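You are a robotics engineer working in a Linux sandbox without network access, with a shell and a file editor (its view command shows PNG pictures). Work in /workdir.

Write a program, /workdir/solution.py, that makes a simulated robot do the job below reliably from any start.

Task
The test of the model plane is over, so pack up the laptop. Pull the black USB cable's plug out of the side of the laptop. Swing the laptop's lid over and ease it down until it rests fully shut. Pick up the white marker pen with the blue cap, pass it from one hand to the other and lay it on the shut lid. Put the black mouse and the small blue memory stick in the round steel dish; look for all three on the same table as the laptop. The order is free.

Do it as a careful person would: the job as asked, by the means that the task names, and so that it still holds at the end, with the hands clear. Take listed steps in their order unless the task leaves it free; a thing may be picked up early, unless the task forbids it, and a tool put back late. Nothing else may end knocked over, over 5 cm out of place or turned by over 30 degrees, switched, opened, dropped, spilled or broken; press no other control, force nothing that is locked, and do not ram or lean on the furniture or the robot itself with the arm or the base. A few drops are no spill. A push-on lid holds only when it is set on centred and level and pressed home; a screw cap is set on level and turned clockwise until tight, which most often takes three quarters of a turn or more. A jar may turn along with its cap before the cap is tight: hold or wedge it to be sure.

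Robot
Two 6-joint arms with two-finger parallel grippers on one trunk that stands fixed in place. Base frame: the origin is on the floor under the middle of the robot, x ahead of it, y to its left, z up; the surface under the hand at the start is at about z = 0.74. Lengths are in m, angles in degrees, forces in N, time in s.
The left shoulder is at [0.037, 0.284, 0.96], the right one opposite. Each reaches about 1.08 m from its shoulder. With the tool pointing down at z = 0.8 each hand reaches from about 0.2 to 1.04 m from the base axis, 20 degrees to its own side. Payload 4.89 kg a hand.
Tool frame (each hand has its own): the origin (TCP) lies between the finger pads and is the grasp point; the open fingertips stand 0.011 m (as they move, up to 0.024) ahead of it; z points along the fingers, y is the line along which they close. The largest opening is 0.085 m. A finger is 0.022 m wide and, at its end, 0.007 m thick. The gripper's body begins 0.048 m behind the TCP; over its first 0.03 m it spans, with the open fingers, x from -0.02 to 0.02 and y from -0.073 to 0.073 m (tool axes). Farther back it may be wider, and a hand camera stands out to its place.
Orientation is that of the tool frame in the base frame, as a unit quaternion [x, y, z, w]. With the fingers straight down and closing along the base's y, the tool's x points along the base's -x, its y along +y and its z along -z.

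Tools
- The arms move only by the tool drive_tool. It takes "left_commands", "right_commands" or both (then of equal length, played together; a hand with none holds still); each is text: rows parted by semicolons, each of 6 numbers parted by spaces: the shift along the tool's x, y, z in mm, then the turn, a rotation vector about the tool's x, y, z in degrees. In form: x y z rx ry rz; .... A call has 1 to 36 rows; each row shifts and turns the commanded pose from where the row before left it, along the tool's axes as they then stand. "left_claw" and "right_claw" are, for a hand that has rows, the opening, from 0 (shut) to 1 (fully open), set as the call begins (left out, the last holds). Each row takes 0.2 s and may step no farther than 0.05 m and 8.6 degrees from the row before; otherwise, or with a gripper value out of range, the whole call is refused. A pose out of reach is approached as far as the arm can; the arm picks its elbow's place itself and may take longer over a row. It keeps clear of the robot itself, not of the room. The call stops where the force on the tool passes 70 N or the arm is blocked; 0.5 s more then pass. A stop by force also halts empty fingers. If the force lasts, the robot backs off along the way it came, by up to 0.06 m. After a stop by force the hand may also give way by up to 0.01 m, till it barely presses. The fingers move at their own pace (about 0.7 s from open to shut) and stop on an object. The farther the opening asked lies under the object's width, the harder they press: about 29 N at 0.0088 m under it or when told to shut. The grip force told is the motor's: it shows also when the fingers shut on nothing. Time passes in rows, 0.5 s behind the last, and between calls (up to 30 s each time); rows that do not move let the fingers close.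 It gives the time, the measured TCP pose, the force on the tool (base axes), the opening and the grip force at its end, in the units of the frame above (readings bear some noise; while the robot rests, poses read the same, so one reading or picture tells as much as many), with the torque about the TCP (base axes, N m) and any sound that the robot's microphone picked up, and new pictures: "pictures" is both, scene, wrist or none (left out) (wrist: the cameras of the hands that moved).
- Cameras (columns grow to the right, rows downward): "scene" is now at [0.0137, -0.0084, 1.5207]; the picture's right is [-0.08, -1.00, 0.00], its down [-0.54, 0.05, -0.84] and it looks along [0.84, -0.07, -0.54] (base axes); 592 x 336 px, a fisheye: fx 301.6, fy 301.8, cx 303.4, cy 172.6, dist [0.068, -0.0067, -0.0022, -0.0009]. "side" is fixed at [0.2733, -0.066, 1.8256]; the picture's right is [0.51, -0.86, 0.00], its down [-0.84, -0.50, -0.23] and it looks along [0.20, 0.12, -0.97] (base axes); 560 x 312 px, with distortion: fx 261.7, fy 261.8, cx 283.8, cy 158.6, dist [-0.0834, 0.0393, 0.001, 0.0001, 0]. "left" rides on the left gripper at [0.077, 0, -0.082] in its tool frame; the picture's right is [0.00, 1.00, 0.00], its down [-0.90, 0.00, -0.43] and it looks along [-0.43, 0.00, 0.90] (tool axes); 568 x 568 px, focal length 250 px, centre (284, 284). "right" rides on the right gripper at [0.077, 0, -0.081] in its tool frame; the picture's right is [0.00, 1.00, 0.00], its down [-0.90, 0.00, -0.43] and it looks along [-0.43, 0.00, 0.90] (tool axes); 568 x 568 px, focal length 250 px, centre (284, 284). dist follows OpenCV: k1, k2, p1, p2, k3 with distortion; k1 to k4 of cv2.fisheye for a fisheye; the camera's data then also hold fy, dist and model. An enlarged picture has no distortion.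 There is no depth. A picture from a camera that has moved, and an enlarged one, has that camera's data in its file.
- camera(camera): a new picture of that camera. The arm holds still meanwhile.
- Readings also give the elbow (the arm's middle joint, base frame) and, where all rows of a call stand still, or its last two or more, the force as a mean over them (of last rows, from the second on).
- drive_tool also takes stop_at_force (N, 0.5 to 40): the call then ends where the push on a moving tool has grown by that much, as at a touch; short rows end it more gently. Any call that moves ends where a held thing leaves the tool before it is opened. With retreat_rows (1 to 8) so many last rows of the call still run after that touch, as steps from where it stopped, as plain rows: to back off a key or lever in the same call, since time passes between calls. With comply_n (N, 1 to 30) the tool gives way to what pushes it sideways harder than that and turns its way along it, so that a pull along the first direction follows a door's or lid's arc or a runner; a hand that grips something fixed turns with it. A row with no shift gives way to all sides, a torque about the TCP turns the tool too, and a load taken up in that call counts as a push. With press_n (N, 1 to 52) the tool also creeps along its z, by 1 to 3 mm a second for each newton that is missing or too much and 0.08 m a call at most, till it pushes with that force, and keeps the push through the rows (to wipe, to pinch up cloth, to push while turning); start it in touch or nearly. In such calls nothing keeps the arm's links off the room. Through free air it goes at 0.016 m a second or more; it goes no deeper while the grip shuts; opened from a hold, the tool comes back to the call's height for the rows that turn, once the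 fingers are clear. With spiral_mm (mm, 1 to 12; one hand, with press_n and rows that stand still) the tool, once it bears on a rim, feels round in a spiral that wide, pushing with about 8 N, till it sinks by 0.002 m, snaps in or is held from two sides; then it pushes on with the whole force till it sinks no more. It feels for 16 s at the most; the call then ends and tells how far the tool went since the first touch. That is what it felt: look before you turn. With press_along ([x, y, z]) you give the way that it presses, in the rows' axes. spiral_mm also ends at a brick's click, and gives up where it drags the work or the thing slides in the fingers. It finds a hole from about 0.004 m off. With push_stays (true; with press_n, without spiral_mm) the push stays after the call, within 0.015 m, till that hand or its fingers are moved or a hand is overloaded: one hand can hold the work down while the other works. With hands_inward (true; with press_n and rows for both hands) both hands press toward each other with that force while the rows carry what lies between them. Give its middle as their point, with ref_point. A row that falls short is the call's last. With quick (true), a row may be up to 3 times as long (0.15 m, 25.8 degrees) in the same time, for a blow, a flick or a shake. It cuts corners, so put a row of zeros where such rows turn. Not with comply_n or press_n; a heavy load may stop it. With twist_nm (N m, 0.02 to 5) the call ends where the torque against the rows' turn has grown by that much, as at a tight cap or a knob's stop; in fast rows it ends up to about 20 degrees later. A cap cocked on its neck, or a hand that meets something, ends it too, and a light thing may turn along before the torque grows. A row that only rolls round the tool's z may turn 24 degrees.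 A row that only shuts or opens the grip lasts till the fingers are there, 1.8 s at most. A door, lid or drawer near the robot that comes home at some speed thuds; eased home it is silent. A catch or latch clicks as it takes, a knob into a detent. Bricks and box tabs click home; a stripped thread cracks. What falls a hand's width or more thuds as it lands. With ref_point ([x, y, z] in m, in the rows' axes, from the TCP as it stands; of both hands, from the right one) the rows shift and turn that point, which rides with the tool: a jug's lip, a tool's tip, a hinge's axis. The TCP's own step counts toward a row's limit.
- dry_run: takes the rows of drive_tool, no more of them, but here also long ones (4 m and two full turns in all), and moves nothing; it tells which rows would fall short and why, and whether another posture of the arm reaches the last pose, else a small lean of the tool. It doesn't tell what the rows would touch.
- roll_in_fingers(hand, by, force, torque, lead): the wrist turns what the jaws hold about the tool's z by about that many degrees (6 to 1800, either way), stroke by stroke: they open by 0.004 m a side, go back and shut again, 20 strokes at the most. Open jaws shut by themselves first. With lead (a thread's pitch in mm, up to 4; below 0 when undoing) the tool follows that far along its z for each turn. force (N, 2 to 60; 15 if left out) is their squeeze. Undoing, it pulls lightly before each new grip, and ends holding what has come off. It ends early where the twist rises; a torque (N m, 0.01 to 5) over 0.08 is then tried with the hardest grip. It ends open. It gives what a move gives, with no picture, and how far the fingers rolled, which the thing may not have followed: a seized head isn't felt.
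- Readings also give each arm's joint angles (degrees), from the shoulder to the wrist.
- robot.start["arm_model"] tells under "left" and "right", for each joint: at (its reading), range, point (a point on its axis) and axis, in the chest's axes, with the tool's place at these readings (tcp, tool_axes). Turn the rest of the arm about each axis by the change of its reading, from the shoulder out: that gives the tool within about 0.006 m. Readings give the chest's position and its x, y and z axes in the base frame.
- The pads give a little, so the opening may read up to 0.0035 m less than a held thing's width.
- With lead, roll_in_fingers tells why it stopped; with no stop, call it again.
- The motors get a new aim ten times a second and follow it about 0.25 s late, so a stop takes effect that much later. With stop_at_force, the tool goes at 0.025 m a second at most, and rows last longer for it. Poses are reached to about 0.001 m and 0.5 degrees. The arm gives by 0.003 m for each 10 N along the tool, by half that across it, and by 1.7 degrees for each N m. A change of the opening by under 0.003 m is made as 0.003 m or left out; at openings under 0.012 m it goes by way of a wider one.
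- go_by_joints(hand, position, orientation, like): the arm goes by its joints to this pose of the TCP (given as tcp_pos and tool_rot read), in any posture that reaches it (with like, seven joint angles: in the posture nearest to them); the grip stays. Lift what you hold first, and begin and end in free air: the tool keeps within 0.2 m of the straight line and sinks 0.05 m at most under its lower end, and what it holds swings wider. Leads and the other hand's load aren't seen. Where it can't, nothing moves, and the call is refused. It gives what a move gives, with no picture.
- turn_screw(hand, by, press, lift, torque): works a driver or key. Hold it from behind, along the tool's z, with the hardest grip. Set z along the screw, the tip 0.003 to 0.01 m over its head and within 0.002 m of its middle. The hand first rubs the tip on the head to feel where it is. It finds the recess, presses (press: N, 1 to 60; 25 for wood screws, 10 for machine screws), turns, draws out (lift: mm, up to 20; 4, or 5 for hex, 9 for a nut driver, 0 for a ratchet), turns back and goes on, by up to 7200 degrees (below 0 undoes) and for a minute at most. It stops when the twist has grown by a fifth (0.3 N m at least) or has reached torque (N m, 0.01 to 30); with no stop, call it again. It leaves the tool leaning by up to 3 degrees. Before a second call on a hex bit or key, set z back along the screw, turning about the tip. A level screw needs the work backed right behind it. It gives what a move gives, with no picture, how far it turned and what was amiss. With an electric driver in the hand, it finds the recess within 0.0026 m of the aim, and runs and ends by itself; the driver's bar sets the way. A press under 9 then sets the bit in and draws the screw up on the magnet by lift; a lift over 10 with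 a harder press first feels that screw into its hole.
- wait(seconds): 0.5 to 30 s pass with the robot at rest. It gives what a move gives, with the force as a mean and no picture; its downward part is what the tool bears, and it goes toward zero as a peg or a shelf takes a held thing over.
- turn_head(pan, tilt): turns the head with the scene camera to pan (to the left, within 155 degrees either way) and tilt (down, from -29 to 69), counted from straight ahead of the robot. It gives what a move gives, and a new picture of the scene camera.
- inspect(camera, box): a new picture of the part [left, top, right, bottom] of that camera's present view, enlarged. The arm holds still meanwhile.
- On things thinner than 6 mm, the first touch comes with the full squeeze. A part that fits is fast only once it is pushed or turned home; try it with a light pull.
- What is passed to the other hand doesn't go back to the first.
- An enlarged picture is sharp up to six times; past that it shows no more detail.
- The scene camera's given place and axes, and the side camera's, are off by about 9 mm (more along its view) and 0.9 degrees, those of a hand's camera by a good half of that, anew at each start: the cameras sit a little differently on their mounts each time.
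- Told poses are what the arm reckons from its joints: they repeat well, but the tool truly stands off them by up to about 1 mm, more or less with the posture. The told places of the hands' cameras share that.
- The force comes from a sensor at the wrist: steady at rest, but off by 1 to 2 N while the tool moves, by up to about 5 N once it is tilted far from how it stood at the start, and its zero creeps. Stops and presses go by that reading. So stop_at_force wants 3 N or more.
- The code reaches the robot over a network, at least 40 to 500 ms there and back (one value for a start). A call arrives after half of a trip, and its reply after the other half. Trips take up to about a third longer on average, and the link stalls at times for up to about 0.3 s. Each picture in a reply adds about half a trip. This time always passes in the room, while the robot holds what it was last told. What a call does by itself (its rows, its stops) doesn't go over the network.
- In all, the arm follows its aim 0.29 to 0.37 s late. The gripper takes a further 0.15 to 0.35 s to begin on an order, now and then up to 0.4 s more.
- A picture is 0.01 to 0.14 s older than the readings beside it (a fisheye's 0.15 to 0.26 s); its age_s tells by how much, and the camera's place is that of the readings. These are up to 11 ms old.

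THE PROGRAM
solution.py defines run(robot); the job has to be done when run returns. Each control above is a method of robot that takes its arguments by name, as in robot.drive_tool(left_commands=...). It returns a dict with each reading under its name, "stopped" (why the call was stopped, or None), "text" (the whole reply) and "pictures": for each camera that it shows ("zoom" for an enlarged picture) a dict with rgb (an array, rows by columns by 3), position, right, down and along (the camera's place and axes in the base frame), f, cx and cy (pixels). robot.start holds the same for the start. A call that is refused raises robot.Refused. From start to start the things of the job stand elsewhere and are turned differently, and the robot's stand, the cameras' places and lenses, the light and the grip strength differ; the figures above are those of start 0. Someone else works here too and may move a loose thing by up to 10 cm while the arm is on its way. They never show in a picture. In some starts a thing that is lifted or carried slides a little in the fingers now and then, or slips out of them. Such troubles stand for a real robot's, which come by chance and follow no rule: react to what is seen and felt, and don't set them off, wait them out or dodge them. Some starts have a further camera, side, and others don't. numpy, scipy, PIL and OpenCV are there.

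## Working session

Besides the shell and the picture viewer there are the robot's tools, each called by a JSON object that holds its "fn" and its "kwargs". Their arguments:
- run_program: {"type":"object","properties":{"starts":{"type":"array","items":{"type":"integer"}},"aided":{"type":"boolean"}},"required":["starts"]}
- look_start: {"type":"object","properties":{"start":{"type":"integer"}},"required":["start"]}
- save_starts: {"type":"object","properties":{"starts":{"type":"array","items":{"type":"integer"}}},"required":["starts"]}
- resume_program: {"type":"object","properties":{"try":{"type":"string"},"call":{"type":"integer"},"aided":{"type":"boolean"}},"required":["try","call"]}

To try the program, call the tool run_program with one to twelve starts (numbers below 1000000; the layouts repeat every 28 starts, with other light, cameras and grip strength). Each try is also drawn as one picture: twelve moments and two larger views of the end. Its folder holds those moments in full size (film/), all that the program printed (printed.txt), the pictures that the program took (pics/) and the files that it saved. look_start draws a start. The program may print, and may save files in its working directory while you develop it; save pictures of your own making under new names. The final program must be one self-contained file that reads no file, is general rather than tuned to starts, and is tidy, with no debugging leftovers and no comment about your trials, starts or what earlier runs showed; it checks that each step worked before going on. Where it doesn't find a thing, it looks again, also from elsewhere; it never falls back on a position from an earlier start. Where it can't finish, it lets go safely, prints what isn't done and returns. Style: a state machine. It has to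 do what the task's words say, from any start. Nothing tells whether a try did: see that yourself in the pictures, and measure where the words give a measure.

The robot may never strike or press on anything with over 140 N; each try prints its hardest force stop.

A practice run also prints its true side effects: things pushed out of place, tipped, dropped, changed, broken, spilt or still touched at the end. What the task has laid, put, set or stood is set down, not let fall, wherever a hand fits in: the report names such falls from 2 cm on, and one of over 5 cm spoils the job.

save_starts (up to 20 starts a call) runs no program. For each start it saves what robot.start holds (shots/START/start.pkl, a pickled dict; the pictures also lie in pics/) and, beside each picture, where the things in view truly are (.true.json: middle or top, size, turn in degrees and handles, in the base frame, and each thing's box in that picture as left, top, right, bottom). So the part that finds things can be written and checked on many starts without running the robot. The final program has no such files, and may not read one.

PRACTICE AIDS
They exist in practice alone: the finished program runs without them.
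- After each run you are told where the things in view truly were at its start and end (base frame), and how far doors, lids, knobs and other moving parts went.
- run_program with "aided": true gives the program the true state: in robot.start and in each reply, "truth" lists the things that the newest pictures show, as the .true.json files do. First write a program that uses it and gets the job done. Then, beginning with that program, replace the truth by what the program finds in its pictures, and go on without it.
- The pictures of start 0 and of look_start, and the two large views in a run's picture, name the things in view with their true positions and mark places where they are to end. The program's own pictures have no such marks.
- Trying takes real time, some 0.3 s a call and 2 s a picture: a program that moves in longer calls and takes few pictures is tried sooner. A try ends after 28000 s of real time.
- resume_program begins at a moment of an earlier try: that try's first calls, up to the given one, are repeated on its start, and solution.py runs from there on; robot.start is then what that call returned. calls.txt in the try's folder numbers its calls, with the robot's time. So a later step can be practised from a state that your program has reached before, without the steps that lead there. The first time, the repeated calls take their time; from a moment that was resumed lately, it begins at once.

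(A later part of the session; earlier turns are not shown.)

```bash
cd /workdir/dev && wc -l p1_geometry.py p2_vision.py p3_hand.py p4_job.py && cat p4_job.py
```

```text
  154 p1_geometry.py
  423 p2_vision.py
  239 p3_hand.py
  525 p4_job.py
 1341 total
# ---------------------------------------------------------------- the job

class State(Enum):
    CHOOSE = auto()
    SHUT_LID = auto()
    SEARCH = auto()
    SURVEY = auto()
    SCOUT_DISH = auto()
    GRASP = auto()
    NUDGE = auto()
    TOPPLE = auto()
    PULL = auto()
    LIFT = auto()
    FETCH = auto()
    STOW = auto()
    HAND_OVER = auto()
    LAY = auto()
    VERIFY = auto()
    RECOVER = auto()
    REVIEW = auto()
    DONE = auto()


LID = "lid"
CHORES = {LID: "shut the lid", STICK: "put the memory stick in the dish", MOUSE: "put the mouse in the dish",
          PLUG: "pull out the plug", MARKER: "pass the marker and lay it on the lid"}
ATTEMPTS = 9
LOOKOUTS = [(0, -0.3), (0.35, -0.15), (0, 0.3), (0.35, 0.25), (0, 0), (0.25, -0.5), (0.25, 0.55), (0, -0.6), (0, 0.6)]


class Job:
    """A state machine: each state is the method of its name, and gives the next state."""

    def __init__(self, robot):
        readings = dict(robot.start)
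        self.refused = robot.Refused
        self.left, self.right = Hand(robot, "left", readings), Hand(robot, "right", readings)
        self.left.other, self.right.other = self.right, self.left
        self.todo, self.given_up, self.attempts = list(CHORES), [], Counter()
        self.chore = self.hand = self.seen = None       # what is being done, by which hand, and where the thing lies
        self.laptop = self.dish = None
        self.surroundings, self.way_to_dish = [], []    # obstacles round the thing, and between lid and dish
        self.hands, self.last_seen = {}, {}             # for each thing: the hand that has it, and its last place
        self.false_leads, self.tried_grips, self.handled = defaultdict(list), defaultdict(list), set()
        self.stowed = {}                                # how things lie in the dish
        self.marker_passed = self.just_nudged = False
        self.reviews = self.failed_recoveries = 0

    def run(self):
        state = State.CHOOSE
        while state is not State.DONE:
            try:
                state = getattr(self, state.name.lower())()
            except (Setback, self.refused) as setback:
                print(f"{state.name}: {setback}")
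                self.failed_recoveries += state is State.RECOVER
                state = State.RECOVER if self.failed_recoveries < 6 else State.DONE
        undone = [CHORES[chore] for chore in self.given_up + self.todo]
        print("Not done: " + "; ".join(undone) + "." if undone else "The laptop is packed up.")

    # States that steer

    def choose(self):
        if not self.todo or LID in self.given_up:
            return State.REVIEW
        self.chore = self.todo[0]
        self.attempts[self.chore] += 1
        if self.attempts[self.chore] > ATTEMPTS:
            self.given_up.append(self.todo.pop(0))
            return State.CHOOSE
        return State.SHUT_LID if self.chore is LID else State.SEARCH

    def verify(self):
        if not self.is_done(self.chore):
            raise Setback(f"the pictures do not confirm the chore '{CHORES[self.chore]}'")
        self.todo.remove(self.chore)
        return State.CHOOSE

    def recover(self):
        """Draw empty fingers off, put back what is still held, and start the chore afresh."""
        for hand in sorted((self.left, self.right), key=lambda hand: hand.load is not None):
            hand.aim = hand.pose
            if hand.load:
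                self.last_seen[hand.load.grip.thing] = hand.pose.pos
                hand.set_opening(0)
                if hand.holds(hand.load.grip.thing):
                    self.put_back(hand)
                hand.load = None
            if hand.pose.pos[2] < FREE_HEIGHT - 0.03:
                hand.let_go(unit(UP - hand.pose.rot[:, 2]))
            hand.park()
        return State.CHOOSE

    def review(self):
        """Look over what has been done once more, take up what no longer holds, and draw the hands clear."""
        self.reviews += 1
        if self.reviews <= 3 and LID not in self.given_up:
            self.todo = [chore for chore in CHORES if chore not in self.given_up and not self.is_done(chore)]
            if self.todo:
                return State.CHOOSE
        self.left.park()
        self.right.park()
        return State.DONE

    # States that do the work

    def shut_lid(self):
        """Reach behind the lid with shut fingers, swing it over, and feel it come to rest."""
        self.laptop, lid_angle = self.find_laptop()
        hand = self.hand_at(self.laptop.pos)

        def fingers_on_lid(angle):
            tips = turn([0, 1, 0], angle) @ [0.02 - LID_LENGTH, 0, 0.005] + [0.011 * min(1, angle / 10), 0, 0]
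            return self.laptop @ Pose(HINGE + tips + tip_lead(0) * UP, tool_axes())

        sweep = [fingers_on_lid(angle) for angle in (*range(lid_angle + 20, 12, -4), 12, 9, 7, 5, 4)]
        hand.other.park()
        hand.move(hand.aim.at_height(max(hand.aim.pos[2], 1.08)), sweep[0].at_height(1.08), opening=0)
        hand.move(*sweep, tolerance=0.01)
        hand.feel(sweep[-1].shifted(-0.025 * UP), force=6, step=0.0008)
        gap = hand.pose.pos[2] - tip_lead(0) - LID_TOP
        hand.move(hand.aim.shifted(0.05 * UP), step=0.02)
        if abs(gap) > 0.003:
            raise Setback(f"the fingers came to rest {1000 * gap:.0f} mm above a shut lid's height")
        return State.VERIFY

    def scout_dish(self):
        """Find the dish, and what stands between it and the laptop."""
        for picture, spot in self.look_around(self.last_seen.get(DISH)):
            dish = DISH.find([picture], spot, 0.28)
            if dish:
                middle = (dish.pos + self.laptop.pos) / 2
                self.way_to_dish = [HeightMap(self.hand.survey(middle), middle).obstacles(dish, DISH_GLARE)]
                self.dish, self.last_seen[DISH] = dish, dish.pos
                return State.GRASP
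        raise Setback("the dish is nowhere to be seen")

    def search(self):
        """Look for the thing from one lookout after another, till a sighting is convincing."""
        thing, leads = self.chore, []

        def promise(seen):
            return seen.score - 0.1 * sum(apart(seen.pos, pos) < 0.03 for pos in self.false_leads[thing])

        if thing in self.handled and thing is not MARKER and self.is_done(thing):
            return State.VERIFY
        self.laptop = self.shut_laptop() or self.laptop
        for picture, spot in self.look_around(self.last_seen.get(thing)):
            leads += self.sightings(thing, [picture], spot, 0.28)
            if leads and max(map(promise, leads)) > thing.shape.least + 0.08:
                break
        if not leads:
            raise Setback(f"the {thing.name} is nowhere to be seen")
        self.seen = max(leads, key=promise)
        self.hand = self.hands.get(thing) or self.hand_at(self.seen.pos)
        return State.SURVEY

    def survey(self):
        """Measure where the thing lies and what stands round it."""
        thing, lead = self.chore, self.seen.pos
        pictures = self.hand.survey(lead)
        sightings = self.sightings(thing, pictures, lead, 0.12)
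        if not sightings:
            self.false_leads[thing].append(lead)
            raise Setback(f"a closer look shows no {thing.name}")
        best = sightings[0]
        support = self.support_at(best.pos)
        height = support if abs(best.pos[2] - support) < 0.006 else max(best.pos[2], TABLE)
        self.seen = Sighting(best.shape, [*best.pos[:2], height], best.yaw, best.score)
        self.surroundings = [HeightMap(pictures, lead).obstacles(self.seen, thing.size)]
        if not self.on_lid(best.pos):
            self.surroundings.append(Slab(self.laptop, np.array([*LAPTOP_HALF, LID_TOP - TABLE]) - 0.002))
        if apart(best.pos, self.last_seen.get(thing, best.pos)) > 0.01:
            self.tried_grips[thing].clear()
        self.hands[thing], self.last_seen[thing] = self.hand, best.pos
        if best.shape is MOUSE.tipped and all(self.on_lid(best.apply([x, -0.08, 0])) for x in (-0.03, 0.03)):
            return State.TOPPLE
        return State.SCOUT_DISH if thing in (STICK, MOUSE) and not self.dish else State.GRASP

    def grasp(self):
        """Close in on the thing, watching that it stays where it is, and shut the fingers on it."""
        thing, hand, seen = self.chore, self.hand, self.seen
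        flips = [Pose(rot=turn(UP, yaw)) for yaw in ((0,) if thing is PLUG else (0, 180))]
        ways = [(flip, grip.seen_from(flip)) for flip in flips for grip in thing.grips]
        flip, grip = min(ways, key=lambda way: self.grip_cost(seen @ way[0], way[1]))
        hemmed_in = len(self.tried_grips[thing]) > 1 or self.grip_crowding(seen @ flip, grip, -0.002) > 0
        self.just_nudged = hemmed_in and thing is not PLUG and not self.just_nudged
        if self.just_nudged:
            return State.NUDGE
        self.tried_grips[thing].append(grip)
        hand.travel(grip.lead_in(seen @ flip)[0].shifted(0.04 * UP), grip.opening)
        above, goal = grip.lead_in(self.close_look() @ flip)
        hand.close_in(above)
        if thing is not PLUG:
            self.close_look()
        hand.close_in(goal)
        hand.set_opening(0)
        if not hand.holds(thing):
            raise Setback(f"the fingers did not get hold of the {thing.name}")
        hand.load = Load(grip, goal)
        self.handled.add(thing)
        return State.PULL if thing is PLUG else State.LIFT

    def nudge(self):
        """The fingers don't get round the thing: set them half open on its back, and drag it into the clear."""
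        thing, hand, seen = self.chore, self.hand, self.seen
        length, width, height = thing.size
        opening, back = 0.4 * width, seen.apply([-0.15 * length, 0, height])

        def shift_cost(shift):
            places = [placed(thing.balls, seen.shifted(share * shift)) for share in (0.5, 1)]
            return crowding(self.surroundings, np.vstack(places)[:, None], 0.02) + np.linalg.norm(shift)

        def pose_cost(pose):
            lean = 1 + pose.rot[2, 2]
            return 0.01 * lean + sum(hand.overreach(at) + crowding(self.surroundings, hand.parts(at, opening), 0.006)
                                     for at in (pose, pose.shifted(shift)))

        shift = min((far * heading(yaw) for far in (0.015, 0.025) for yaw in range(0, 360, 20)), key=shift_cost)
        leans = itertools.product((seen.yaw, seen.yaw + 180), (0, -20, 20, -35), (0, -10, 10))
        pose = min((Pose(back, tool_axes(*lean)) @ Pose(-tip_lead(opening) * UP) for lean in leans), key=pose_cost)
        hand.travel(pose.shifted(0.04 * UP), opening)
        hand.feel(pose.shifted(-0.012 * UP))
        hand.drive([hand.aim] * 5 + [hand.aim.shifted(shift)], step=0.003, press_n=6)
        hand.aim = hand.pose
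        hand.move(hand.aim.shifted(0.03 * UP), step=0.01, tolerance=0.02)
        return State.CHOOSE

    def topple(self):
        """The mouse stands on its side, with room beside it on the lid: push it over onto its underside."""
        start, end = [Pose(self.seen.apply([0, y, 0.04 + tip_lead(0)]), tool_axes()) for y in (0.04, -0.02)]
        self.hand.travel(start, 0)
        self.hand.feel(end, force=10)
        return State.CHOOSE

    def pull(self):
        """One hand holds the laptop down while the other draws the plug straight out and lays it on the table."""
        hand, helper = self.hand, self.hand.other
        hand.load = None
        spot = self.laptop.at_height(LID_TOP) @ Pose([0.03, 0.06 * helper.side, tip_lead(0)], tool_axes(90 * hand.side))
        helper.travel(spot.shifted(0.015 * UP), 0)
        helper.feel(spot.shifted(-0.004 * UP))
        helper.drive([helper.aim] * 5, press_n=12, push_stays=True)
        hand.feel(hand.aim.shifted(-0.04 * self.seen.rot[:, 0]), force=40)
        helper.aim = helper.pose
        helper.park()
        hand.let_go()
        return State.VERIFY

    def lift(self):
        """Raise the thing a little, and draw it out from under or beside anything."""
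        hand, grip = self.hand, self.hand.load.grip
        raised, width = hand.aim.shifted(0.012 * UP), hand.opening

        def cost(shift):
            poses = [raised.shifted(share * shift) for share in (0.33, 0.67, 1)]
            return (max(crowding(self.surroundings, hand.parts(pose, width), 0.006) for pose in poses)
                    + crowding(self.surroundings, [grip.load_balls(poses[-1])], 0.005) + 0.03 * np.linalg.norm(shift))

        shifts = [length * heading(yaw) for length in (0, 0.01, 0.02, 0.035, 0.05) for yaw in range(0, 360, 30)]
        hand.move(raised, raised.shifted(min(shifts, key=cost)), step=0.008)
        if hand.opening < width - 0.002:
            raise Setback(f"the {grip.thing.name} is sliding out of the fingers")
        return State.FETCH

    def fetch(self):
        """Bring the load over the lid. What can't go into the dish as it is held is laid there for a fresh grip."""
        hand, grip = self.hand, self.hand.load.grip
        middle, on_lid = (hand.aim @ grip.pose().inverse()).pos, self.place_on_lid(hand, grip)
        if grip.thing is MARKER:
            self.carry(hand, hand.aim.shifted(self.laptop.pos - middle), LID_TOP, self.surroundings)
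            self.carry(hand, on_lid, LID_TOP, self.surroundings)
            return State.LAY if self.marker_passed else State.HAND_OVER
        fit = self.seen.shape is not MOUSE.tipped and hand.overreach(self.place_in_dish(hand, grip)) < 0.012
        if detour(on_lid.pos, middle, self.dish.pos) > 0.08:
            self.carry(hand, on_lid, LID_TOP, self.surroundings)
        elif not fit:
            self.carry(hand, on_lid, LID_TOP, self.surroundings + self.way_to_dish)
        return State.STOW if fit else State.LAY

    def stow(self):
        """Carry the thing over the dish, see that the dish is still there, and set the thing down in it."""
        hand, grip = self.hand, self.hand.load.grip
        for _ in range(4):
            self.carry(hand, self.place_in_dish(hand, grip), DISH_RIM, self.way_to_dish)
            dish = DISH.find([hand.look()], self.dish.pos, 0.14)
            if not dish:
                higher = hand.within_reach(hand.aim.shifted(0.06 * UP))
                hand.move(higher, higher.shifted(0.17 * heading(self.yaw_at_dish(hand))), step=0.025)
                dish = DISH.find([hand.look()], self.dish.pos, 0.25)
            if not dish:
                break
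            shift, self.dish, self.last_seen[DISH] = apart(dish.pos, self.dish.pos), dish, dish.pos
            if shift < 0.008:
                goal = self.place_in_dish(hand, grip)
                if apart(hand.pose.pos, goal.pos) > 0.01:
                    self.carry(hand, goal, DISH_RIM, self.way_to_dish)
                self.set_down(hand, goal)
                return State.VERIFY
        self.dish = None
        raise Setback("the dish is not where it was")

    def hand_over(self):
        """Low over the lid, one hand holds the marker out aslant; the other looks at it and takes the free end."""
        giver, taker = self.hand, self.hand.other
        held, radius = giver.load.grip, MARKER.size[1] / 2
        grips = [Grip(MARKER, along, 0, 0, 0.04, abs(along)) for along in np.arange(-0.055, 0.056, 0.005)]
        tilt = max(held.pitch, 0)       # fingers that point away from the robot would bring the forearm low
        middle = Pose([*self.laptop.pos[:2], LID_TOP + 0.045 + 0.0003 * tilt],
                      turn([1, 0, 0], -45 * giver.side) @ turn([0, 1, 0], tilt))

        def rolled(angle):
            """The marker's frame, with its top turned this far away from the giver."""
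            return middle @ Pose(rot=turn([1, 0, 0], angle)) @ Pose(-radius * UP)

        def best_grip(frame):
            giver_body = [Body(np.vstack(giver.parts(giver.pose, giver.opening)))]
            return min(grips, key=lambda grip: grip.dislike + 20 * crowding(
                giver_body, taker.parts(frame @ grip.pose(), grip.opening), 0.018))

        giver.move(rolled(-held.roll) @ held.pose(), step=0.02)
        frame = rolled(90 * giver.side)
        back = frame.rot[:, 2]
        taker.travel((frame @ best_grip(frame).pose()).shifted(0.08 * back), FULL_OPENING)
        yaws = [*range(-40, 41, 5), *range(140, 221, 5)]
        seen = MARKER.shape.find([taker.look()], (0, 0), 0.08, (0,), yaws, frame)
        if seen:
            frame = frame @ Pose(seen.pos, turn(UP, (seen.yaw + 90) % 180 - 90))
        grip = best_grip(frame)
        goal = frame @ grip.pose()
        taker.move(goal.shifted(0.08 * back), goal.shifted(0.03 * back), opening=grip.opening)
        taker.close_in(goal)
        taker.set_opening(0)
        if not taker.holds(MARKER):
            raise Setback(f"the {taker.name} hand did not get hold of the marker")
        taker.load = Load(grip, self.place_on_lid(taker, grip))
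        self.hand = self.hands[MARKER] = taker
        self.marker_passed = True
        giver.let_go(-giver.pose.rot[:, 2])
        giver.park()
        return State.LAY

    def lay(self):
        hand = self.hand
        goal = self.place_on_lid(hand, hand.load.grip)
        hand.move(goal.shifted(0.025 * UP), step=0.02)
        self.set_down(hand, goal)
        return State.VERIFY if self.chore is MARKER else State.CHOOSE

    # Looking

    def hand_at(self, point):
        return self.left if point[1] > 0 else self.right

    def look_around(self, first):
        """Pictures of the table, each with the spot that it is of, beginning with a likely one."""
        spots = [self.laptop.pos + [x, y, 0] for x, y in LOOKOUTS]
        for spot in spots if first is None else [first] + spots:
            yield self.hand_at(spot).look_at(spot), spot

    def find_laptop(self):
        """The laptop and its lid's angle, seen from high above. A lid that was left halfway counts as wide open."""
        for spot in ((0.5, 0.1), (0.5, -0.15), (0.5, 0.35), (0.7, 0.1)):
            hand = self.hand_at(spot)
            hand.other.move(hand.other.aim.at_height(max(hand.other.aim.pos[2], 1.08)), tolerance=0.03)
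            laptop, lid_angle = laptop_in(hand.look_at(spot, (-0.12, 0, 0.52)), spot, 0.25)
            if laptop:
                return laptop, lid_angle
        if self.laptop:
            return self.laptop, 110
        raise Setback("the laptop is nowhere to be seen")

    def shut_laptop(self):
        """The laptop, if it shows as shut. The hand that worked last looks, as its camera is calibrated."""
        hand = self.hand or self.hand_at(self.laptop.pos)
        for offset in ((-0.06, 0, 0.4), (-0.12, 0.1 * hand.side, 0.5)):
            laptop, lid_angle = laptop_in(hand.look_at(self.laptop.pos, offset), self.laptop.pos, 0.15)
            if lid_angle == 0:
                return laptop
        return None

    def close_look(self):
        """Where the surveyed thing lies under the hand; if it has been moved, that is a setback."""
        thing, seen = self.chore, self.seen
        now = seen.shape.refine([self.hand.look()], np.append(seen.pos, seen.yaw))
        if now.score < 0.6 * seen.score or apart(now.pos, seen.pos) > 0.007 or abs(now.yaw - seen.yaw) > 8:
            raise Setback(f"the {thing.name} no longer lies where it was")
        return now

    def on_lid(self, point):
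        return (np.abs(self.laptop.inverse().apply(point)[:2]) < LAPTOP_HALF).all()

    def in_dish(self, point):
        return self.dish is not None and apart(point, self.dish.pos) < DISH_ROOM

    def support_at(self, point):
        return LID_TOP if self.on_lid(point) else DISH_FLOOR if self.in_dish(point) else TABLE

    def in_socket(self, plug):
        """Whether this plug points into a side of the laptop and is not yet clear of it."""
        local = self.laptop.inverse() @ plug
        gap = abs(local.pos[1]) - LAPTOP_HALF[1] - PLUG_LENGTH / 2
        pointing_in = -np.sign(local.pos[1]) * local.rot[1, 0] > 0.95
        return pointing_in and abs(local.pos[0]) < LAPTOP_HALF[0] and -0.012 < gap < 0.016

    def find_any_way_up(self, thing, *where, **how):
        """A thing that has been handled may have come to lie on its side."""
        shapes = [thing.shape, thing.tipped] if thing.tipped and thing in self.handled else [thing.shape]
        found = [seen for shape in shapes for seen in shape.find_all(*where, **how)]
        return sorted(found, key=lambda seen: -seen.score)

    def sightings(self, thing, pictures, around, reach):
        """Where the thing may be, the likeliest place first."""
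        if thing is PLUG:
            depth, width = LAPTOP_HALF
            sides = [(self.laptop.apply([0, side * (width + 0.01), 0]), self.laptop.yaw - 90 * side)
                     for side in (1, -1)]
            return [seen for middle, yaw in sides if apart(middle, around) < reach + depth
                    for seen in PLUG.shape.find_all(pictures, middle, depth, yaws=[yaw]) if self.in_socket(seen)]
        found = self.find_any_way_up(thing, pictures, around, reach, (TABLE, LID_TOP))
        if thing is STICK:
            caps = [pen.apply([0.043, 0, 0]) for pen in MARKER.shape.find_all(pictures, around, reach + 0.03)]
            found = [seen for seen in found if all(apart(seen.pos, cap) > 0.025 for cap in caps)]
        return found

    def is_done(self, chore):
        """Whether the pictures show the chore's outcome; a second view is taken before the answer is no."""
        if chore is LID:
            laptop = self.shut_laptop()
            self.laptop = laptop or self.laptop
            return laptop is not None
        check = {PLUG: self.plug_is_out, MARKER: self.marker_is_on_lid}.get(chore, self.is_in_dish)
        hand = self.hands[chore]
        return any(check(chore, hand, np.array([-0.06, aside * hand.side, 0.31])) for aside in (0.0, 0.1))

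    def plug_is_out(self, plug, hand, offset):
        picture = hand.look_at(self.last_seen[plug], offset)
        self.laptop = LAPTOPS[0].find([picture], self.laptop.pos, 0.12) or self.laptop
        return not self.sightings(plug, [picture], self.last_seen[plug], 0.05)

    def marker_is_on_lid(self, marker, hand, offset):
        seen = marker.shape.find([hand.look_at(self.laptop.pos, offset)], self.laptop.pos, 0.2, (LID_TOP,))
        return self.marker_passed and seen and all(self.on_lid(seen.apply([end, 0, 0])) for end in (-0.06, 0.06))

    def is_in_dish(self, thing, hand, offset):
        picture = hand.look_at(self.last_seen[DISH], offset, self.yaw_at_dish(hand))
        self.dish = DISH.find([picture], self.last_seen[DISH], 0.2) or self.dish
        found = self.dish and self.find_any_way_up(
            thing, [picture], self.dish.pos, DISH_ROOM, (DISH_FLOOR,), leniency=0.15)
        if found and self.in_dish(found[0].pos):
            self.stowed[thing] = self.dish.inverse() @ found[0]
            return True
        return False

    # Planning and handling

    def grip_cost(self, frame, grip):
        hand, pose = self.hand, frame @ grip.pose()
        goal = (self.place_in_dish if grip.thing in (STICK, MOUSE) else self.place_on_lid)(hand, grip)
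        cost = grip.dislike + 100 * hand.overreach(pose) + np.tanh(30 * hand.overreach(goal, spare=0.01))
        cost += 0.0003 * abs(hand.posture(pose).twist - hand.posture(goal).twist)
        cost += 0.1 * sum((grip.along == tried.along) + (grip.pitch == tried.pitch)
                          for tried in self.tried_grips[grip.thing])
        return cost + 100 * self.grip_crowding(frame, grip, 0.006)

    def grip_crowding(self, frame, grip, margin):
        ways_in = [self.hand.parts(pose, grip.opening) for pose in grip.lead_in(frame)]
        return max(crowding(self.surroundings, parts, margin) for parts in ways_in)

    def yaw_at_dish(self, hand):
        """The yaw, with the camera on the far side, at which the arm reaches farthest toward the dish."""
        return bearing(hand.shoulder - self.last_seen[DISH]) - 16 * hand.side

    def place_in_dish(self, hand, grip):
        """The tool pose that lays the thing to one side of the dish's middle, within reach and clear of the rest."""
        aside = DISH_ROOM - grip.thing.size[1] / 2 - 0.016
        floors = [Pose([*self.dish.pos[:2], DISH_FLOOR], turn(UP, self.yaw_at_dish(hand) - change * hand.side))
                  for change in (0, 20, 40)]
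        others = [Body(placed(thing.balls, self.dish @ pose))
                  for thing, pose in self.stowed.items() if thing is not grip.thing]

        def cost(goal):
            load_and_pads = [grip.load_balls(goal), hand.parts(goal, grip.thing.size[1])[0]]
            return round(hand.overreach(goal) + 3 * crowding(others, load_and_pads, 0), 3)

        spots = [Pose([0.005, side * aside, 0]) for side in (-hand.side, hand.side)]
        return min((floor @ spot @ grip.pose() for floor in floors for spot in spots), key=cost)

    def place_on_lid(self, hand, grip):
        """The marker belongs in the middle; other things come by on the hand's side, pointing across."""
        spot = BASE if grip.thing is MARKER else Pose([0, 0.06 * hand.side, 0], turn(UP, 90 * hand.side))
        return self.laptop.at_height(LID_TOP) @ spot @ grip._replace(roll=0).pose()

    def carry(self, hand, goal, floor, obstacles):
        """Take the load to above the goal, low over the floor or as much higher as the obstacles ask."""
        grip = hand.load.grip
        for height in np.arange(floor + 0.015 + grip.pose().pos[2], FREE_HEIGHT, 0.005):
            start, end = hand.within_reach(hand.aim.at_height(height)), goal.at_height(height)
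            if not any(crowding(obstacles, hand.parts(pose, hand.opening) + [grip.load_balls(pose)], 0.012)
                       for pose in hand.way_in_reach(start, end, 0.01)[2:]):
                break
        hand.move(start, *hand.way_in_reach(start, end, 0.024), step=0.025, tolerance=0.03)

    def set_down(self, hand, goal):
        """Lower the load till it is felt to rest, and let go of it."""
        hand.feel(goal.shifted(0.025 * UP), goal.shifted(-0.005 * UP))
        if hand.pose.pos[2] - goal.pos[2] > 0.02:
            raise Setback("the thing met something on its way down")
        self.last_seen[hand.load.grip.thing] = goal.pos
        hand.let_go()

    def put_back(self, hand):
        """Set the load down where it came from or, if that way is barred, where the hand is."""
        try:
            if apart(hand.pose.pos, hand.load.origin.pos) > 0.01:
                self.carry(hand, hand.load.origin, DISH_RIM, self.surroundings + self.way_to_dish)
        finally:
            self.last_seen[hand.load.grip.thing] = hand.pose.pos
            if hand.holds(hand.load.grip.thing):
                hand.feel(hand.aim.at_height(TABLE))
            hand.let_go()


def run(robot):
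    Job(robot).run()
```

```bash
cd /workdir/dev && cat build.py droptail.py devtail.py m.sh n.sh
```

```text
import sys
parts=[open('/workdir/dev/'+f).read().strip('\n') for f in('p1_geometry.py','p2_vision.py','p3_hand.py','p4_job.py')]
src='\n\n\n'.join(parts)+'\n'
open('/workdir/dev/sol.py','w').write(src)
if 'dev' in sys.argv: src+=open('/workdir/dev/devtail.py').read()
if 'drop' in sys.argv: src+=open('/workdir/dev/droptail.py').read()
if len(sys.argv)>1: open('/workdir/solution.py','w').write(src)


# ---- dev only: drops made on purpose
_init=Job.__init__
def _drop_init(job,robot):
    for c in (PLUG,MARKER): CHORES.pop(c,None)
    _init(job,robot)
    rng=np.random.default_rng(SEED+int(1e4*abs(sum(robot.start['right_tcp_pos'])))+int(robot.start['pictures']['left']['rgb'].sum())%1000)
    plan={th:[(LID_TOP,rng.uniform(0.1,0.75)),(DISH_RIM,rng.uniform(0.2,0.85))] for th in(STICK,MOUSE)}
    plan[MARKER]=[(LID_TOP,rng.uniform(0.05,0.3))]
    orig=job.carry
    def carry(hand,goal,floor,obstacles):
        th=hand.load.grip.thing; import sys
        if plan[th] and floor!=plan[th][0][0] and floor==DISH_RIM: plan[th].pop(0)
        if plan[th] and floor==plan[th][0][0] and sys._getframe(1).f_code.co_name!='put_back':
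            f=plan[th].pop(0)[1]; roll=rng.choice([0,0,25,-25])*(th is STICK)
            mv=hand.move
            def move(*goals,**k): hand.move=mv; mv(*goals[:max(2,int(f*len(goals)+rng.random()))],**k)
            hand.move=move; orig(hand,goal,floor,obstacles); load=hand.load
            frame=hand.aim@load.grip.pose().inverse()
            hand.move(hand.within_reach((frame@Pose([rng.uniform(-.012,.012),rng.uniform(-.012,.012),0.005],turn([1,0,0],roll))@load.grip.pose())),tolerance=0.03)
            hand.set_opening(hand.opening+0.012); hand.set_opening(0)
            raise Setback('TEST drop of %s at %.2f roll %d'%(th.name,f,roll))
        orig(hand,goal,floor,obstacles)
    job.carry=carry
Job.__init__=_drop_init
SEED=1


# ---- dev only
import pickle, time, traceback
class Spy:
    def __init__(s, robot): s.r=robot; s.start=robot.start; s.Refused=robot.Refused; s.log=[('start',{},robot.start)]; s.notes=[]
    def __getattr__(s, name):
        def call(**k):
            rep=getattr(s.r,name)(**k); keep=dict(rep)
            keep['pictures']={c:{**p,'rgb':cv2.imencode('.png',p['rgb'])[1]} for c,p in (rep.get('pictures') or {}).items()}
            s.log.append((name,k,keep))
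            heard=[l for l in rep['text'].split('\n') if 'heard' in l]
            if heard: s.notes.append('   %d %s'%(len(s.log)-1,heard))
            if name=='drive_tool':
                h='left' if 'left_commands' in k else 'right'
                s.notes.append('   %d %s t%.0f p%s F%s w%.4f %s %s'%(len(s.log)-1,h[0],rep['t'],rep[h+'_tcp_pos'],rep[h+'_ft_force'],rep[h+'_gripper_width'],'G' if 'stop_at_force' in k else '',(rep['stopped'] or '')[:160]))
            return rep
        return call
def run(robot):
    spy=Spy(robot); job=Job(spy); line=[]
    def wrap(name):
        f=getattr(job,name)
        def g():
            spy.notes.append('%s call %d'%(name,len(spy.log)-1))
            try: return f()
            except Setback as e: spy.notes.append('  SETBACK %s'%e); raise
            finally:
                if name in('search','survey') and job.seen: spy.notes.append('  seen %s %s %.0f s%.2f %s'%(job.chore.name,np.round(job.seen.pos,4),bearing(job.seen.rot[:,0]),getattr(job.seen,'score',0),'TIPPED'*(getattr(job.seen,'shape',0) is job.chore.tipped)))
                if name=='grasp' and job.hand.load: spy.notes.append('  grip %s'%(job.hand.load.grip[1:],))
                if name in('verify','stow','scout_dish'): spy.notes.append('  laptop %s %.1f s%.2f dish %s'%(np.round(job.laptop.pos,4),job.laptop.yaw,job.laptop.score,job.dish and np.round(job.dish.pos,4)))
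        setattr(job,name,g)
    for st in State:
        if st is not State.DONE: wrap(st.name.lower())
    import sys
    orf=Shape.refine
    def refine(sh,pics,place,*a):
        r=orf(sh,pics,place,*a)
        if sys._getframe(1).f_code.co_name=='close_look':
            spy.notes.append('  close look %s d%s yaw%.1f s%.2f/%.2f'%(job.chore.name,np.round(1000*job.seen.inverse().apply(r.pos)[:2],1),r.yaw-job.seen.yaw,r.score,job.seen.score))
        return r
    Shape.refine=refine
    try: job.run()
    finally:
        pickle.dump(spy.log,open('log.pkl','wb')); open('notes.txt','w').write('\n'.join(spy.notes)+'\n')
#!/bin/bash
# notes from a pattern on, without the high moves
./n.sh $1 | awk "/$2/{f=1} f" | grep -v "^   [0-9]* [lr] t.*, \(0\.9[4-9]\|1\.\)[0-9]*\] F" | grep -v "close look\|^recover\|^search\|^survey" | sed 's/np.float64//' | head -${3:-40}
#!/bin/bash
# notes of a run, brief
grep -v "^   [0-9]* [lr] .*w0.08[45][0-9]  $" /workdir/runs/$1*/notes.txt | grep -v "^choose\|laptop \[" | sed 's/stopped in row \([0-9]*\) ([a-z]* hand): the force on the tool changed.*/touch/' | cut -c1-190
```

```bash
cd /workdir/dev && cat p1_geometry.py p3_hand.py
```

```text
"""Pack up the laptop: shut the lid, stow stick and mouse in the dish, unplug, pass the marker onto the lid.

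Everything is found with the hand cameras. Before a pick, the hand takes a ring of pictures; these calibrate
its camera and give a height map of the surroundings, against which the grasp and the way out are planned.
Lengths are in metres and angles in degrees, in the robot's base frame unless said otherwise.
"""

import itertools
from collections import Counter, defaultdict, namedtuple
from enum import Enum, auto
from functools import lru_cache

import cv2
import numpy as np
from scipy import ndimage
from scipy.optimize import least_squares
from scipy.spatial import KDTree
from scipy.spatial.distance import cdist
from scipy.spatial.transform import Rotation

TABLE = 0.74
LID_TOP = TABLE + 0.0225
DISH_FLOOR = TABLE + 0.014
DISH_RIM = TABLE + 0.042
DISH_ROOM = 0.061                       # radius of the dish's floor
DISH_GLARE = (0.15, 0.15, 0.2)          # the space in which reflections in the steel pass for edges
LAPTOP_HALF = (0.11, 0.16)              # front to back, side to side
HINGE = np.array([0.107, 0.0, 0.018])   # from the table under the laptop's middle, in its axes
LID_LENGTH = 0.215
PLUG_LENGTH = 0.02                      # of the body by which it is held
WOOD_TINT = np.array([0.0, -0.15, -0.48])   # logarithms of the table's red, green and blue, relative to its red

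FULL_OPENING = 0.085
CAMERA = np.array([0.077, 0.0, -0.082])
FREE_HEIGHT = TABLE + 0.22              # above this, a hand clears all but the open lid
STEEP_ROLL = 10                         # rolled farther, the upper finger barely gets round a thin thing
UP = np.array([0.0, 0.0, 1.0])
POINTING_DOWN = np.diag([-1.0, 1.0, -1.0])


class Setback(Exception):
    """A step did not work out; its chore is taken up afresh."""


# ---------------------------------------------------------------- geometry

class Pose:
    """A place and an orientation."""

    def __init__(self, pos=(0, 0, 0), rot=np.eye(3)):
        self.pos, self.rot = np.asarray(pos, float), np.asarray(rot, float)

    def __matmul__(self, other):
        return Pose(self.apply(other.pos), self.rot @ other.rot)

    def apply(self, points):
        return np.asarray(points) @ self.rot.T + self.pos

    def inverse(self):
        return Pose(-self.pos @ self.rot, self.rot.T)

    def shifted(self, shift):
        return Pose(self.pos + shift, self.rot)

    def at_height(self, z):
        return Pose([self.pos[0], self.pos[1], z], self.rot)

    def rotation_vector(self):
        return Rotation.from_matrix(self.rot).as_rotvec()


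BASE = Pose()


def unit(vector):
    return vector / max(np.linalg.norm(vector), 1e-9)


def rotation(vector):
    return Rotation.from_rotvec(vector).as_matrix()


def turn(axis, angle):
    return rotation(np.radians(angle) * np.asarray(axis, float))


def heading(yaw):
    return np.array([np.cos(np.radians(yaw)), np.sin(np.radians(yaw)), 0.0])


def bearing(vector):
    return np.degrees(np.arctan2(vector[1], vector[0]))


def apart(a, b):
    """Distance as seen from above."""
    return np.hypot(a[0] - b[0], a[1] - b[1])


def detour(start, stop, end):
    """How much longer a way gets by leading through the stop."""
    return apart(start, stop) + apart(stop, end) - apart(start, end)


def tool_axes(yaw=0.0, pitch=0.0, roll=0.0):
    """Fingers down; pitch points them along the heading, away from the camera, and roll to its left."""
    return Rotation.from_euler("ZXY", [yaw, roll, -pitch], degrees=True).as_matrix() @ POINTING_DOWN


def swing(direction):
    """The rotation vector that takes straight down into this direction."""
    return unit(np.cross(-UP, direction)) * np.arccos(np.clip(-unit(direction)[2], -1, 1))


def ramp(value, low, high):
    return np.clip((value - low) / (high - low), 0, 1)


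# ---------------------------------------------------------------- the gripper's shape

def tip_lead(opening):
    """How far the fingertips stand ahead of the TCP."""
    return np.sqrt(0.0575 ** 2 - (opening / 2 - 0.0057) ** 2) - 0.033


def bar(start, end, radius, half_breadth):
    """Balls (x, y, z, radius) that fill a link between two (y, z) points."""
    along = np.linspace(start, end, int(np.hypot(*np.subtract(end, start)) / radius) + 2)
    across = np.linspace(radius - half_breadth, half_breadth - radius, int(2 * half_breadth / radius) - 1)
    return [(x, y, z, radius) for x in across for y, z in along]


@lru_cache(maxsize=64)
def gripper_parts(opening):
    """Pads, linkage, body and camera, each as balls in the tool frame."""
    gap, tip, share = opening / 2, tip_lead(opening), opening / FULL_OPENING
    knuckle = gap + 0.0255, tip - 0.051
    elbow = 0.055 + 0.011 * share - 0.004 * share ** 2, -0.0635 - 0.024 * share
    pad = np.array(bar((gap + 0.004, tip - 0.004), (gap + 0.004, tip - 0.036), 0.004, 0.011))
    links = np.array(bar((gap + 0.008, tip - 0.028), knuckle, 0.006, 0.0135)
                     + bar(knuckle, elbow, 0.006, 0.0135)
                     + bar(elbow, (0.031, -0.0835), 0.006, 0.0135)
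                     + bar((gap + 0.0075, tip - 0.0445), (0.013, -0.0775), 0.006, 0.0195))
    body = [(0, y, -0.09, 0.028) for y in (-0.016, 0, 0.016)]
    body += [(0, 0, z, 0.04) for z in np.arange(-0.11, -0.2, -0.015)]
    camera = [(0.045, 0, -0.1, 0.02), (0.062, 0, -0.098, 0.02), (0.08, 0, -0.092, 0.024)]
    mirror = [1, -1, 1, 1]
    return [np.vstack([pad, pad * mirror]), np.vstack([links, links * mirror]), np.array(body), np.array(camera)]


def placed(balls, pose):
    return np.column_stack([pose.apply(balls[:, :3]), balls[:, 3]])


# ---------------------------------------------------------------- the things and the ways to hold them

class Thing:
    """Something to be picked up: its looks, its length, width and height, and the grips for it, the best first."""

    def __init__(self, name, shape, size, play, alongs, pitches, rolls=(0,), tipped=None):
        self.name, self.shape, self.tipped, self.size = name, shape, tipped, size
        self.grips = []
        for along, pitch, roll in itertools.product(alongs, pitches, rolls):
            opening = size[1] + 2 * play * (0.7 if abs(roll) > STEEP_ROLL else 1)
            dislike = 4 * abs(abs(along) - abs(alongs[0])) + 0.004 * abs(pitch - pitches[0]) + 0.01 * abs(roll)
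            self.grips.append(Grip(self, along, pitch, roll, opening, dislike))
        radius = size[1] / 2
        self.balls = np.array([(x, 0, radius, radius) for x in np.linspace(-1, 1, 13) * (size[0] / 2 - radius)])


class Grip(namedtuple("Grip", "thing along pitch roll opening dislike")):
    """Fingers closing across a thing's width, at a place along it."""

    def seen_from(self, flip):
        """The grip at the same place on the thing, for a frame that is turned by a half turn or not at all."""
        return self._replace(along=self.along * flip.rot[0, 0])

    def approach(self):
        return tool_axes(0, 0, self.roll)[:, 2]

    def pose(self):
        """The tool in the thing's frame: just clear of the support or, if steeply rolled, with one finger on it."""
        _, width, height = self.thing.size
        rot = tool_axes(0, self.pitch, self.roll)
        sag = 0.011 * abs(rot[2, 0]) + (width / 2 + 0.007) * abs(rot[2, 1])
        clearance = -0.0015 if abs(self.roll) > STEEP_ROLL else 0.0015
        depth = (clearance + sag - height / 2) / self.approach()[2]
        tips = self.approach() * depth + [self.along + 0.0125 * np.sin(np.radians(self.pitch)), 0, height / 2]
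        return Pose(tips - rot[:, 2] * tip_lead(width), rot)

    def lead_in(self, frame):
        """The last two poses on the way to the thing in this frame: just above its top, and round it."""
        goal = frame @ self.pose()
        return goal.shifted(-max(self.thing.size[2] + 0.006, 0.02) * frame.rot @ self.approach()), goal

    def load_balls(self, tool):
        return placed(self.thing.balls, tool @ self.pose().inverse())


STICK = Thing("memory stick", stick_shape(0.009, 0.005), size=(0.058, 0.018, 0.009), play=0.007,
              alongs=(0, -0.008, 0.008), pitches=(-35, -45, -20, 0), rolls=(0, -10, 10),
              tipped=stick_shape(0.005, 0.009))
MOUSE = Thing("mouse", mouse_shape(), size=(0.094, 0.057, 0.035), play=0.009,
              alongs=(-0.007,), pitches=(-35, -45, -20, 0), tipped=tipped_mouse_shape())
PLUG = Thing("plug", plug_shape(), size=(PLUG_LENGTH, 0.016, 0.012), play=0.007,
             alongs=(-0.005, -0.007), pitches=(0,))
MARKER = Thing("marker", marker_shape(), size=(0.135, 0.018, 0.018), play=0.007,
               alongs=(0.025, -0.025, 0.012, -0.012, 0, 0.04, -0.04), pitches=(0, -15, 15, -30, 30),
               rolls=(0, -10, 10, -16, 16, -22, 22))

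Load = namedtuple("Load", "grip origin")        # how a thing is held, and a tool pose at which it may be put back
Posture = namedtuple("Posture", "stretch base_turn twist wrist")


# ---------------------------------------------------------------- an arm with its gripper and camera

class Hand:
    ROWS_PER_CALL, TURN_PER_ROW = 36, 7.5
    LEAST_STRETCH, MOST_STRETCH, MOST_TWIST = 0.22, 0.812, 170

    def __init__(self, robot, name, readings):
        self.robot, self.name, self.readings = robot, name, readings
        self.side = 1 if name == "left" else -1
        self.shoulder = np.array([0.06, 0.42 * self.side, 0.96])
        self.rest = Pose([0.45, 0.58 * self.side, 1.12], tool_axes())
        self.gains = white_balance(robot.start["pictures"][name]["rgb"])
        self.aim = self.pose
        self.other = self.mount = self.load = None

    @property
    def pose(self):
        rot = Rotation.from_quat(self.readings[self.name + "_tool_rot"]).as_matrix()
        return Pose(self.readings[self.name + "_tcp_pos"], rot)

    @property
    def opening(self):
        return self.readings[self.name + "_gripper_width"]

    def holds(self, thing):
        return 0.4 * thing.size[1] < self.opening < thing.size[1] + 0.006

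    # Reach

    def posture(self, pose):
        """How the arm stands at this pose, from the layout of its six joints."""
        wrist = pose.pos - 0.242 * pose.rot[:, 2]
        out = wrist - self.shoulder
        base_turn = bearing(out) + self.side * np.degrees(np.arcsin(0.134 / max(np.hypot(*out[:2]), 0.134)))
        across = heading(base_turn + 90)
        link = unit(np.cross(pose.rot[:, 2], across))
        joints = np.array([wrist, wrist - 0.1 * link, wrist - 0.1 * link + self.side * 0.134 * across])
        return Posture(np.linalg.norm(joints[2] - self.shoulder), base_turn, bearing(-link @ pose.rot),
                       np.column_stack([joints, (0.055, 0.055, 0.075)]))

    def overreach(self, pose, spare=0.0):
        """By how much the pose is out of reach, with this much to spare; 0 if it is not."""
        stretch, _, twist, _ = self.posture(pose)
        return max(stretch + spare - self.MOST_STRETCH, self.LEAST_STRETCH - stretch,
                   (abs(twist) - self.MOST_TWIST) / 200, 0)

    def within_reach(self, pose):
        inward = heading(bearing(self.shoulder - pose.pos))
        for _ in range(60):
            if self.posture(pose).stretch < self.MOST_STRETCH:
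                break
            pose = pose.shifted(0.01 * inward)
        return pose

    def parts(self, pose, opening):
        return [placed(balls, pose) for balls in gripper_parts(round(opening, 3))] + [self.posture(pose).wrist]

    # Moves

    def lean_and_yaw(self, pose):
        """An orientation as a lean and then a yaw, which is counted the way round that the last joint can go."""
        lean = swing(pose.rot[:, 2])
        yaw = bearing((rotation(-lean) @ pose.rot @ POINTING_DOWN)[:, 0])
        posture = self.posture(pose)
        return np.append(lean @ turn(UP, yaw), yaw + 360 * round((posture.base_turn + posture.twist - yaw) / 360))

    def way(self, start, goal, step):
        """Poses from the start to the goal, none farther from the last than a row may go."""
        first, last = self.lean_and_yaw(start), self.lean_and_yaw(goal)
        angle = np.hypot(1.15 * (last[3] - first[3]), np.degrees(np.linalg.norm(last[:3] - first[:3])))
        count = int(np.ceil(max(1, np.linalg.norm(goal.pos - start.pos) / step, angle / self.TURN_PER_ROW)))
        between = zip(np.linspace(start.pos, goal.pos, count + 1), np.linspace(first, last, count + 1))
        return [Pose(pos, turn(UP, turns[3]) @ rotation(turns[:3]) @ POINTING_DOWN) for pos, turns in between][1:]

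    def way_in_reach(self, start, goal, step):
        """Where the straight way leaves the arm's reach, this one bends inward."""
        return [self.within_reach(pose) for pose in self.way(start, goal, step)]

    def drive(self, goals, step=0.04, opening=None, **options):
        """Play the rows that lead through the goals. Gives the reason if they were stopped."""
        poses = [self.aim]
        for goal in goals:
            poses += self.way(poses[-1], goal, step)
        shifts = [before.inverse() @ after for before, after in zip(poses, poses[1:])]
        rows = [" ".join(f"{value:.3f}" for value in (*1000 * shift.pos, *np.degrees(shift.rotation_vector())))
                for shift in shifts]
        if opening is not None:
            options[self.name + "_claw"] = min(opening / FULL_OPENING, 1.0)
        for first in range(0, len(rows), self.ROWS_PER_CALL):
            options[self.name + "_commands"] = ";".join(rows[first:first + self.ROWS_PER_CALL])
            self.readings.update(self.robot.drive_tool(**options))
            if self.readings["stopped"]:
                break
        miss = poses[-1].inverse() @ self.pose
        if self.readings["stopped"] or np.linalg.norm(miss.pos) > 0.004:
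            self.aim = self.pose
        else:
            self.aim = poses[-1] @ Pose(0.2 * miss.pos, rotation(0.2 * miss.rotation_vector()))
        if self.load and not self.holds(self.load.grip.thing):
            raise Setback(f"the {self.load.grip.thing.name} slipped out of the {self.name} hand")
        return self.readings["stopped"]

    def move(self, *goals, step=0.04, opening=None, tolerance=0.004):
        """Go through free air."""
        for _ in range(2):
            stopped = self.drive(goals, step, opening)
            if stopped:
                raise Setback(f"the {self.name} hand was stopped: {stopped}")
            if np.linalg.norm(self.pose.pos - goals[-1].pos) < tolerance:
                return
            goals = goals[-1:]
        raise Setback(f"the {self.name} hand fell short of its goal")

    def feel(self, *goals, force=4, step=0.003):
        """Go slowly, up to the first touch."""
        self.drive(goals, step, stop_at_force=force)

    def close_in(self, goal):
        """Go slowly to a place among other things."""
        self.feel(goal)
        if np.linalg.norm(self.pose.pos - goal.pos) > 0.005:
            raise Setback(f"the {self.name} hand met something on its way in")

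    def set_opening(self, opening):
        self.readings.update(self.robot.drive_tool(**{self.name + "_commands": "0 0 0 0 0 0",
                                                      self.name + "_claw": min(opening / FULL_OPENING, 1.0)}))

    def travel(self, goal, opening=None, tolerance=0.004):
        """Go to the goal by way of the free air above everything."""
        height = max(FREE_HEIGHT, goal.pos[2])
        if self.aim.pos[2] < FREE_HEIGHT - 0.03:
            self.move(self.within_reach(self.aim.at_height(FREE_HEIGHT)), tolerance=0.03)
        self.move(*self.way_in_reach(self.aim, goal.at_height(height), 0.039), goal,
                  opening=opening, tolerance=tolerance)

    def park(self):
        if np.linalg.norm(self.aim.pos - self.rest.pos) > 0.02:
            self.travel(self.rest, FULL_OPENING, 0.02)

    def let_go(self, away=UP):
        """Open the fingers a little and draw them off."""
        width = self.load.grip.thing.size[1] - 0.001 if self.load else 0
        self.load = None
        self.set_opening(max(self.opening, width) + 0.009)
        self.move(self.within_reach(self.aim.shifted(0.05 * away)), step=0.01, tolerance=0.02)

    # Looks

    def look(self):
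        data = self.robot.camera(camera=self.name)["pictures"][self.name]
        in_the_way = self.parts(self.pose, self.opening)[:2] + self.other.parts(self.other.pose, self.other.opening)
        return Picture(data, self.gains, self.mount, np.vstack(in_the_way))

    def viewpoint(self, target, offset, yaw):
        """A pose in reach, with the camera near this offset from the target, that shows it above the fingers."""
        camera = np.array([target[0], target[1], TABLE]) + offset
        for _ in range(60):
            ahead, left, up = unit([target[0], target[1], TABLE] - camera) @ turn(UP, yaw)
            rot = tool_axes(yaw, np.degrees(np.arcsin(ahead)) - 8, np.degrees(np.arctan2(left, -up)))
            pose = Pose(camera - rot @ CAMERA, rot)
            if self.posture(pose).stretch < self.MOST_STRETCH - 0.01:
                break
            camera = camera + 0.01 * heading(bearing(self.shoulder - camera))
        return pose.at_height(max(pose.pos[2], FREE_HEIGHT - 0.01))

    def look_at(self, target, offset=(-0.06, 0, 0.4), yaw=0):
        self.other.park()
        self.travel(self.viewpoint(target, offset, yaw), FULL_OPENING, 0.06)
        return self.look()

    def survey(self, target):
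        """A ring of pictures round the target. The first ring, and a picture from higher up, calibrate the camera."""
        overview = self.look_at(target, (0, 0, 0.47)) if self.mount is None else None
        pictures = [self.look_at(target, (*0.01 * np.array(spot), 0.33), yaw) for spot, yaw in (
            ((0, -11), 80), ((8, -8), 60), ((-8, -8), 40), ((-11, 0), 20), ((0, 0), 0), ((11, 0), -20),
            ((-8, 8), -40), ((8, 8), -60), ((0, 11), -80))]
        if overview:
            self.mount = calibrate([overview] + pictures)
        return pictures
```

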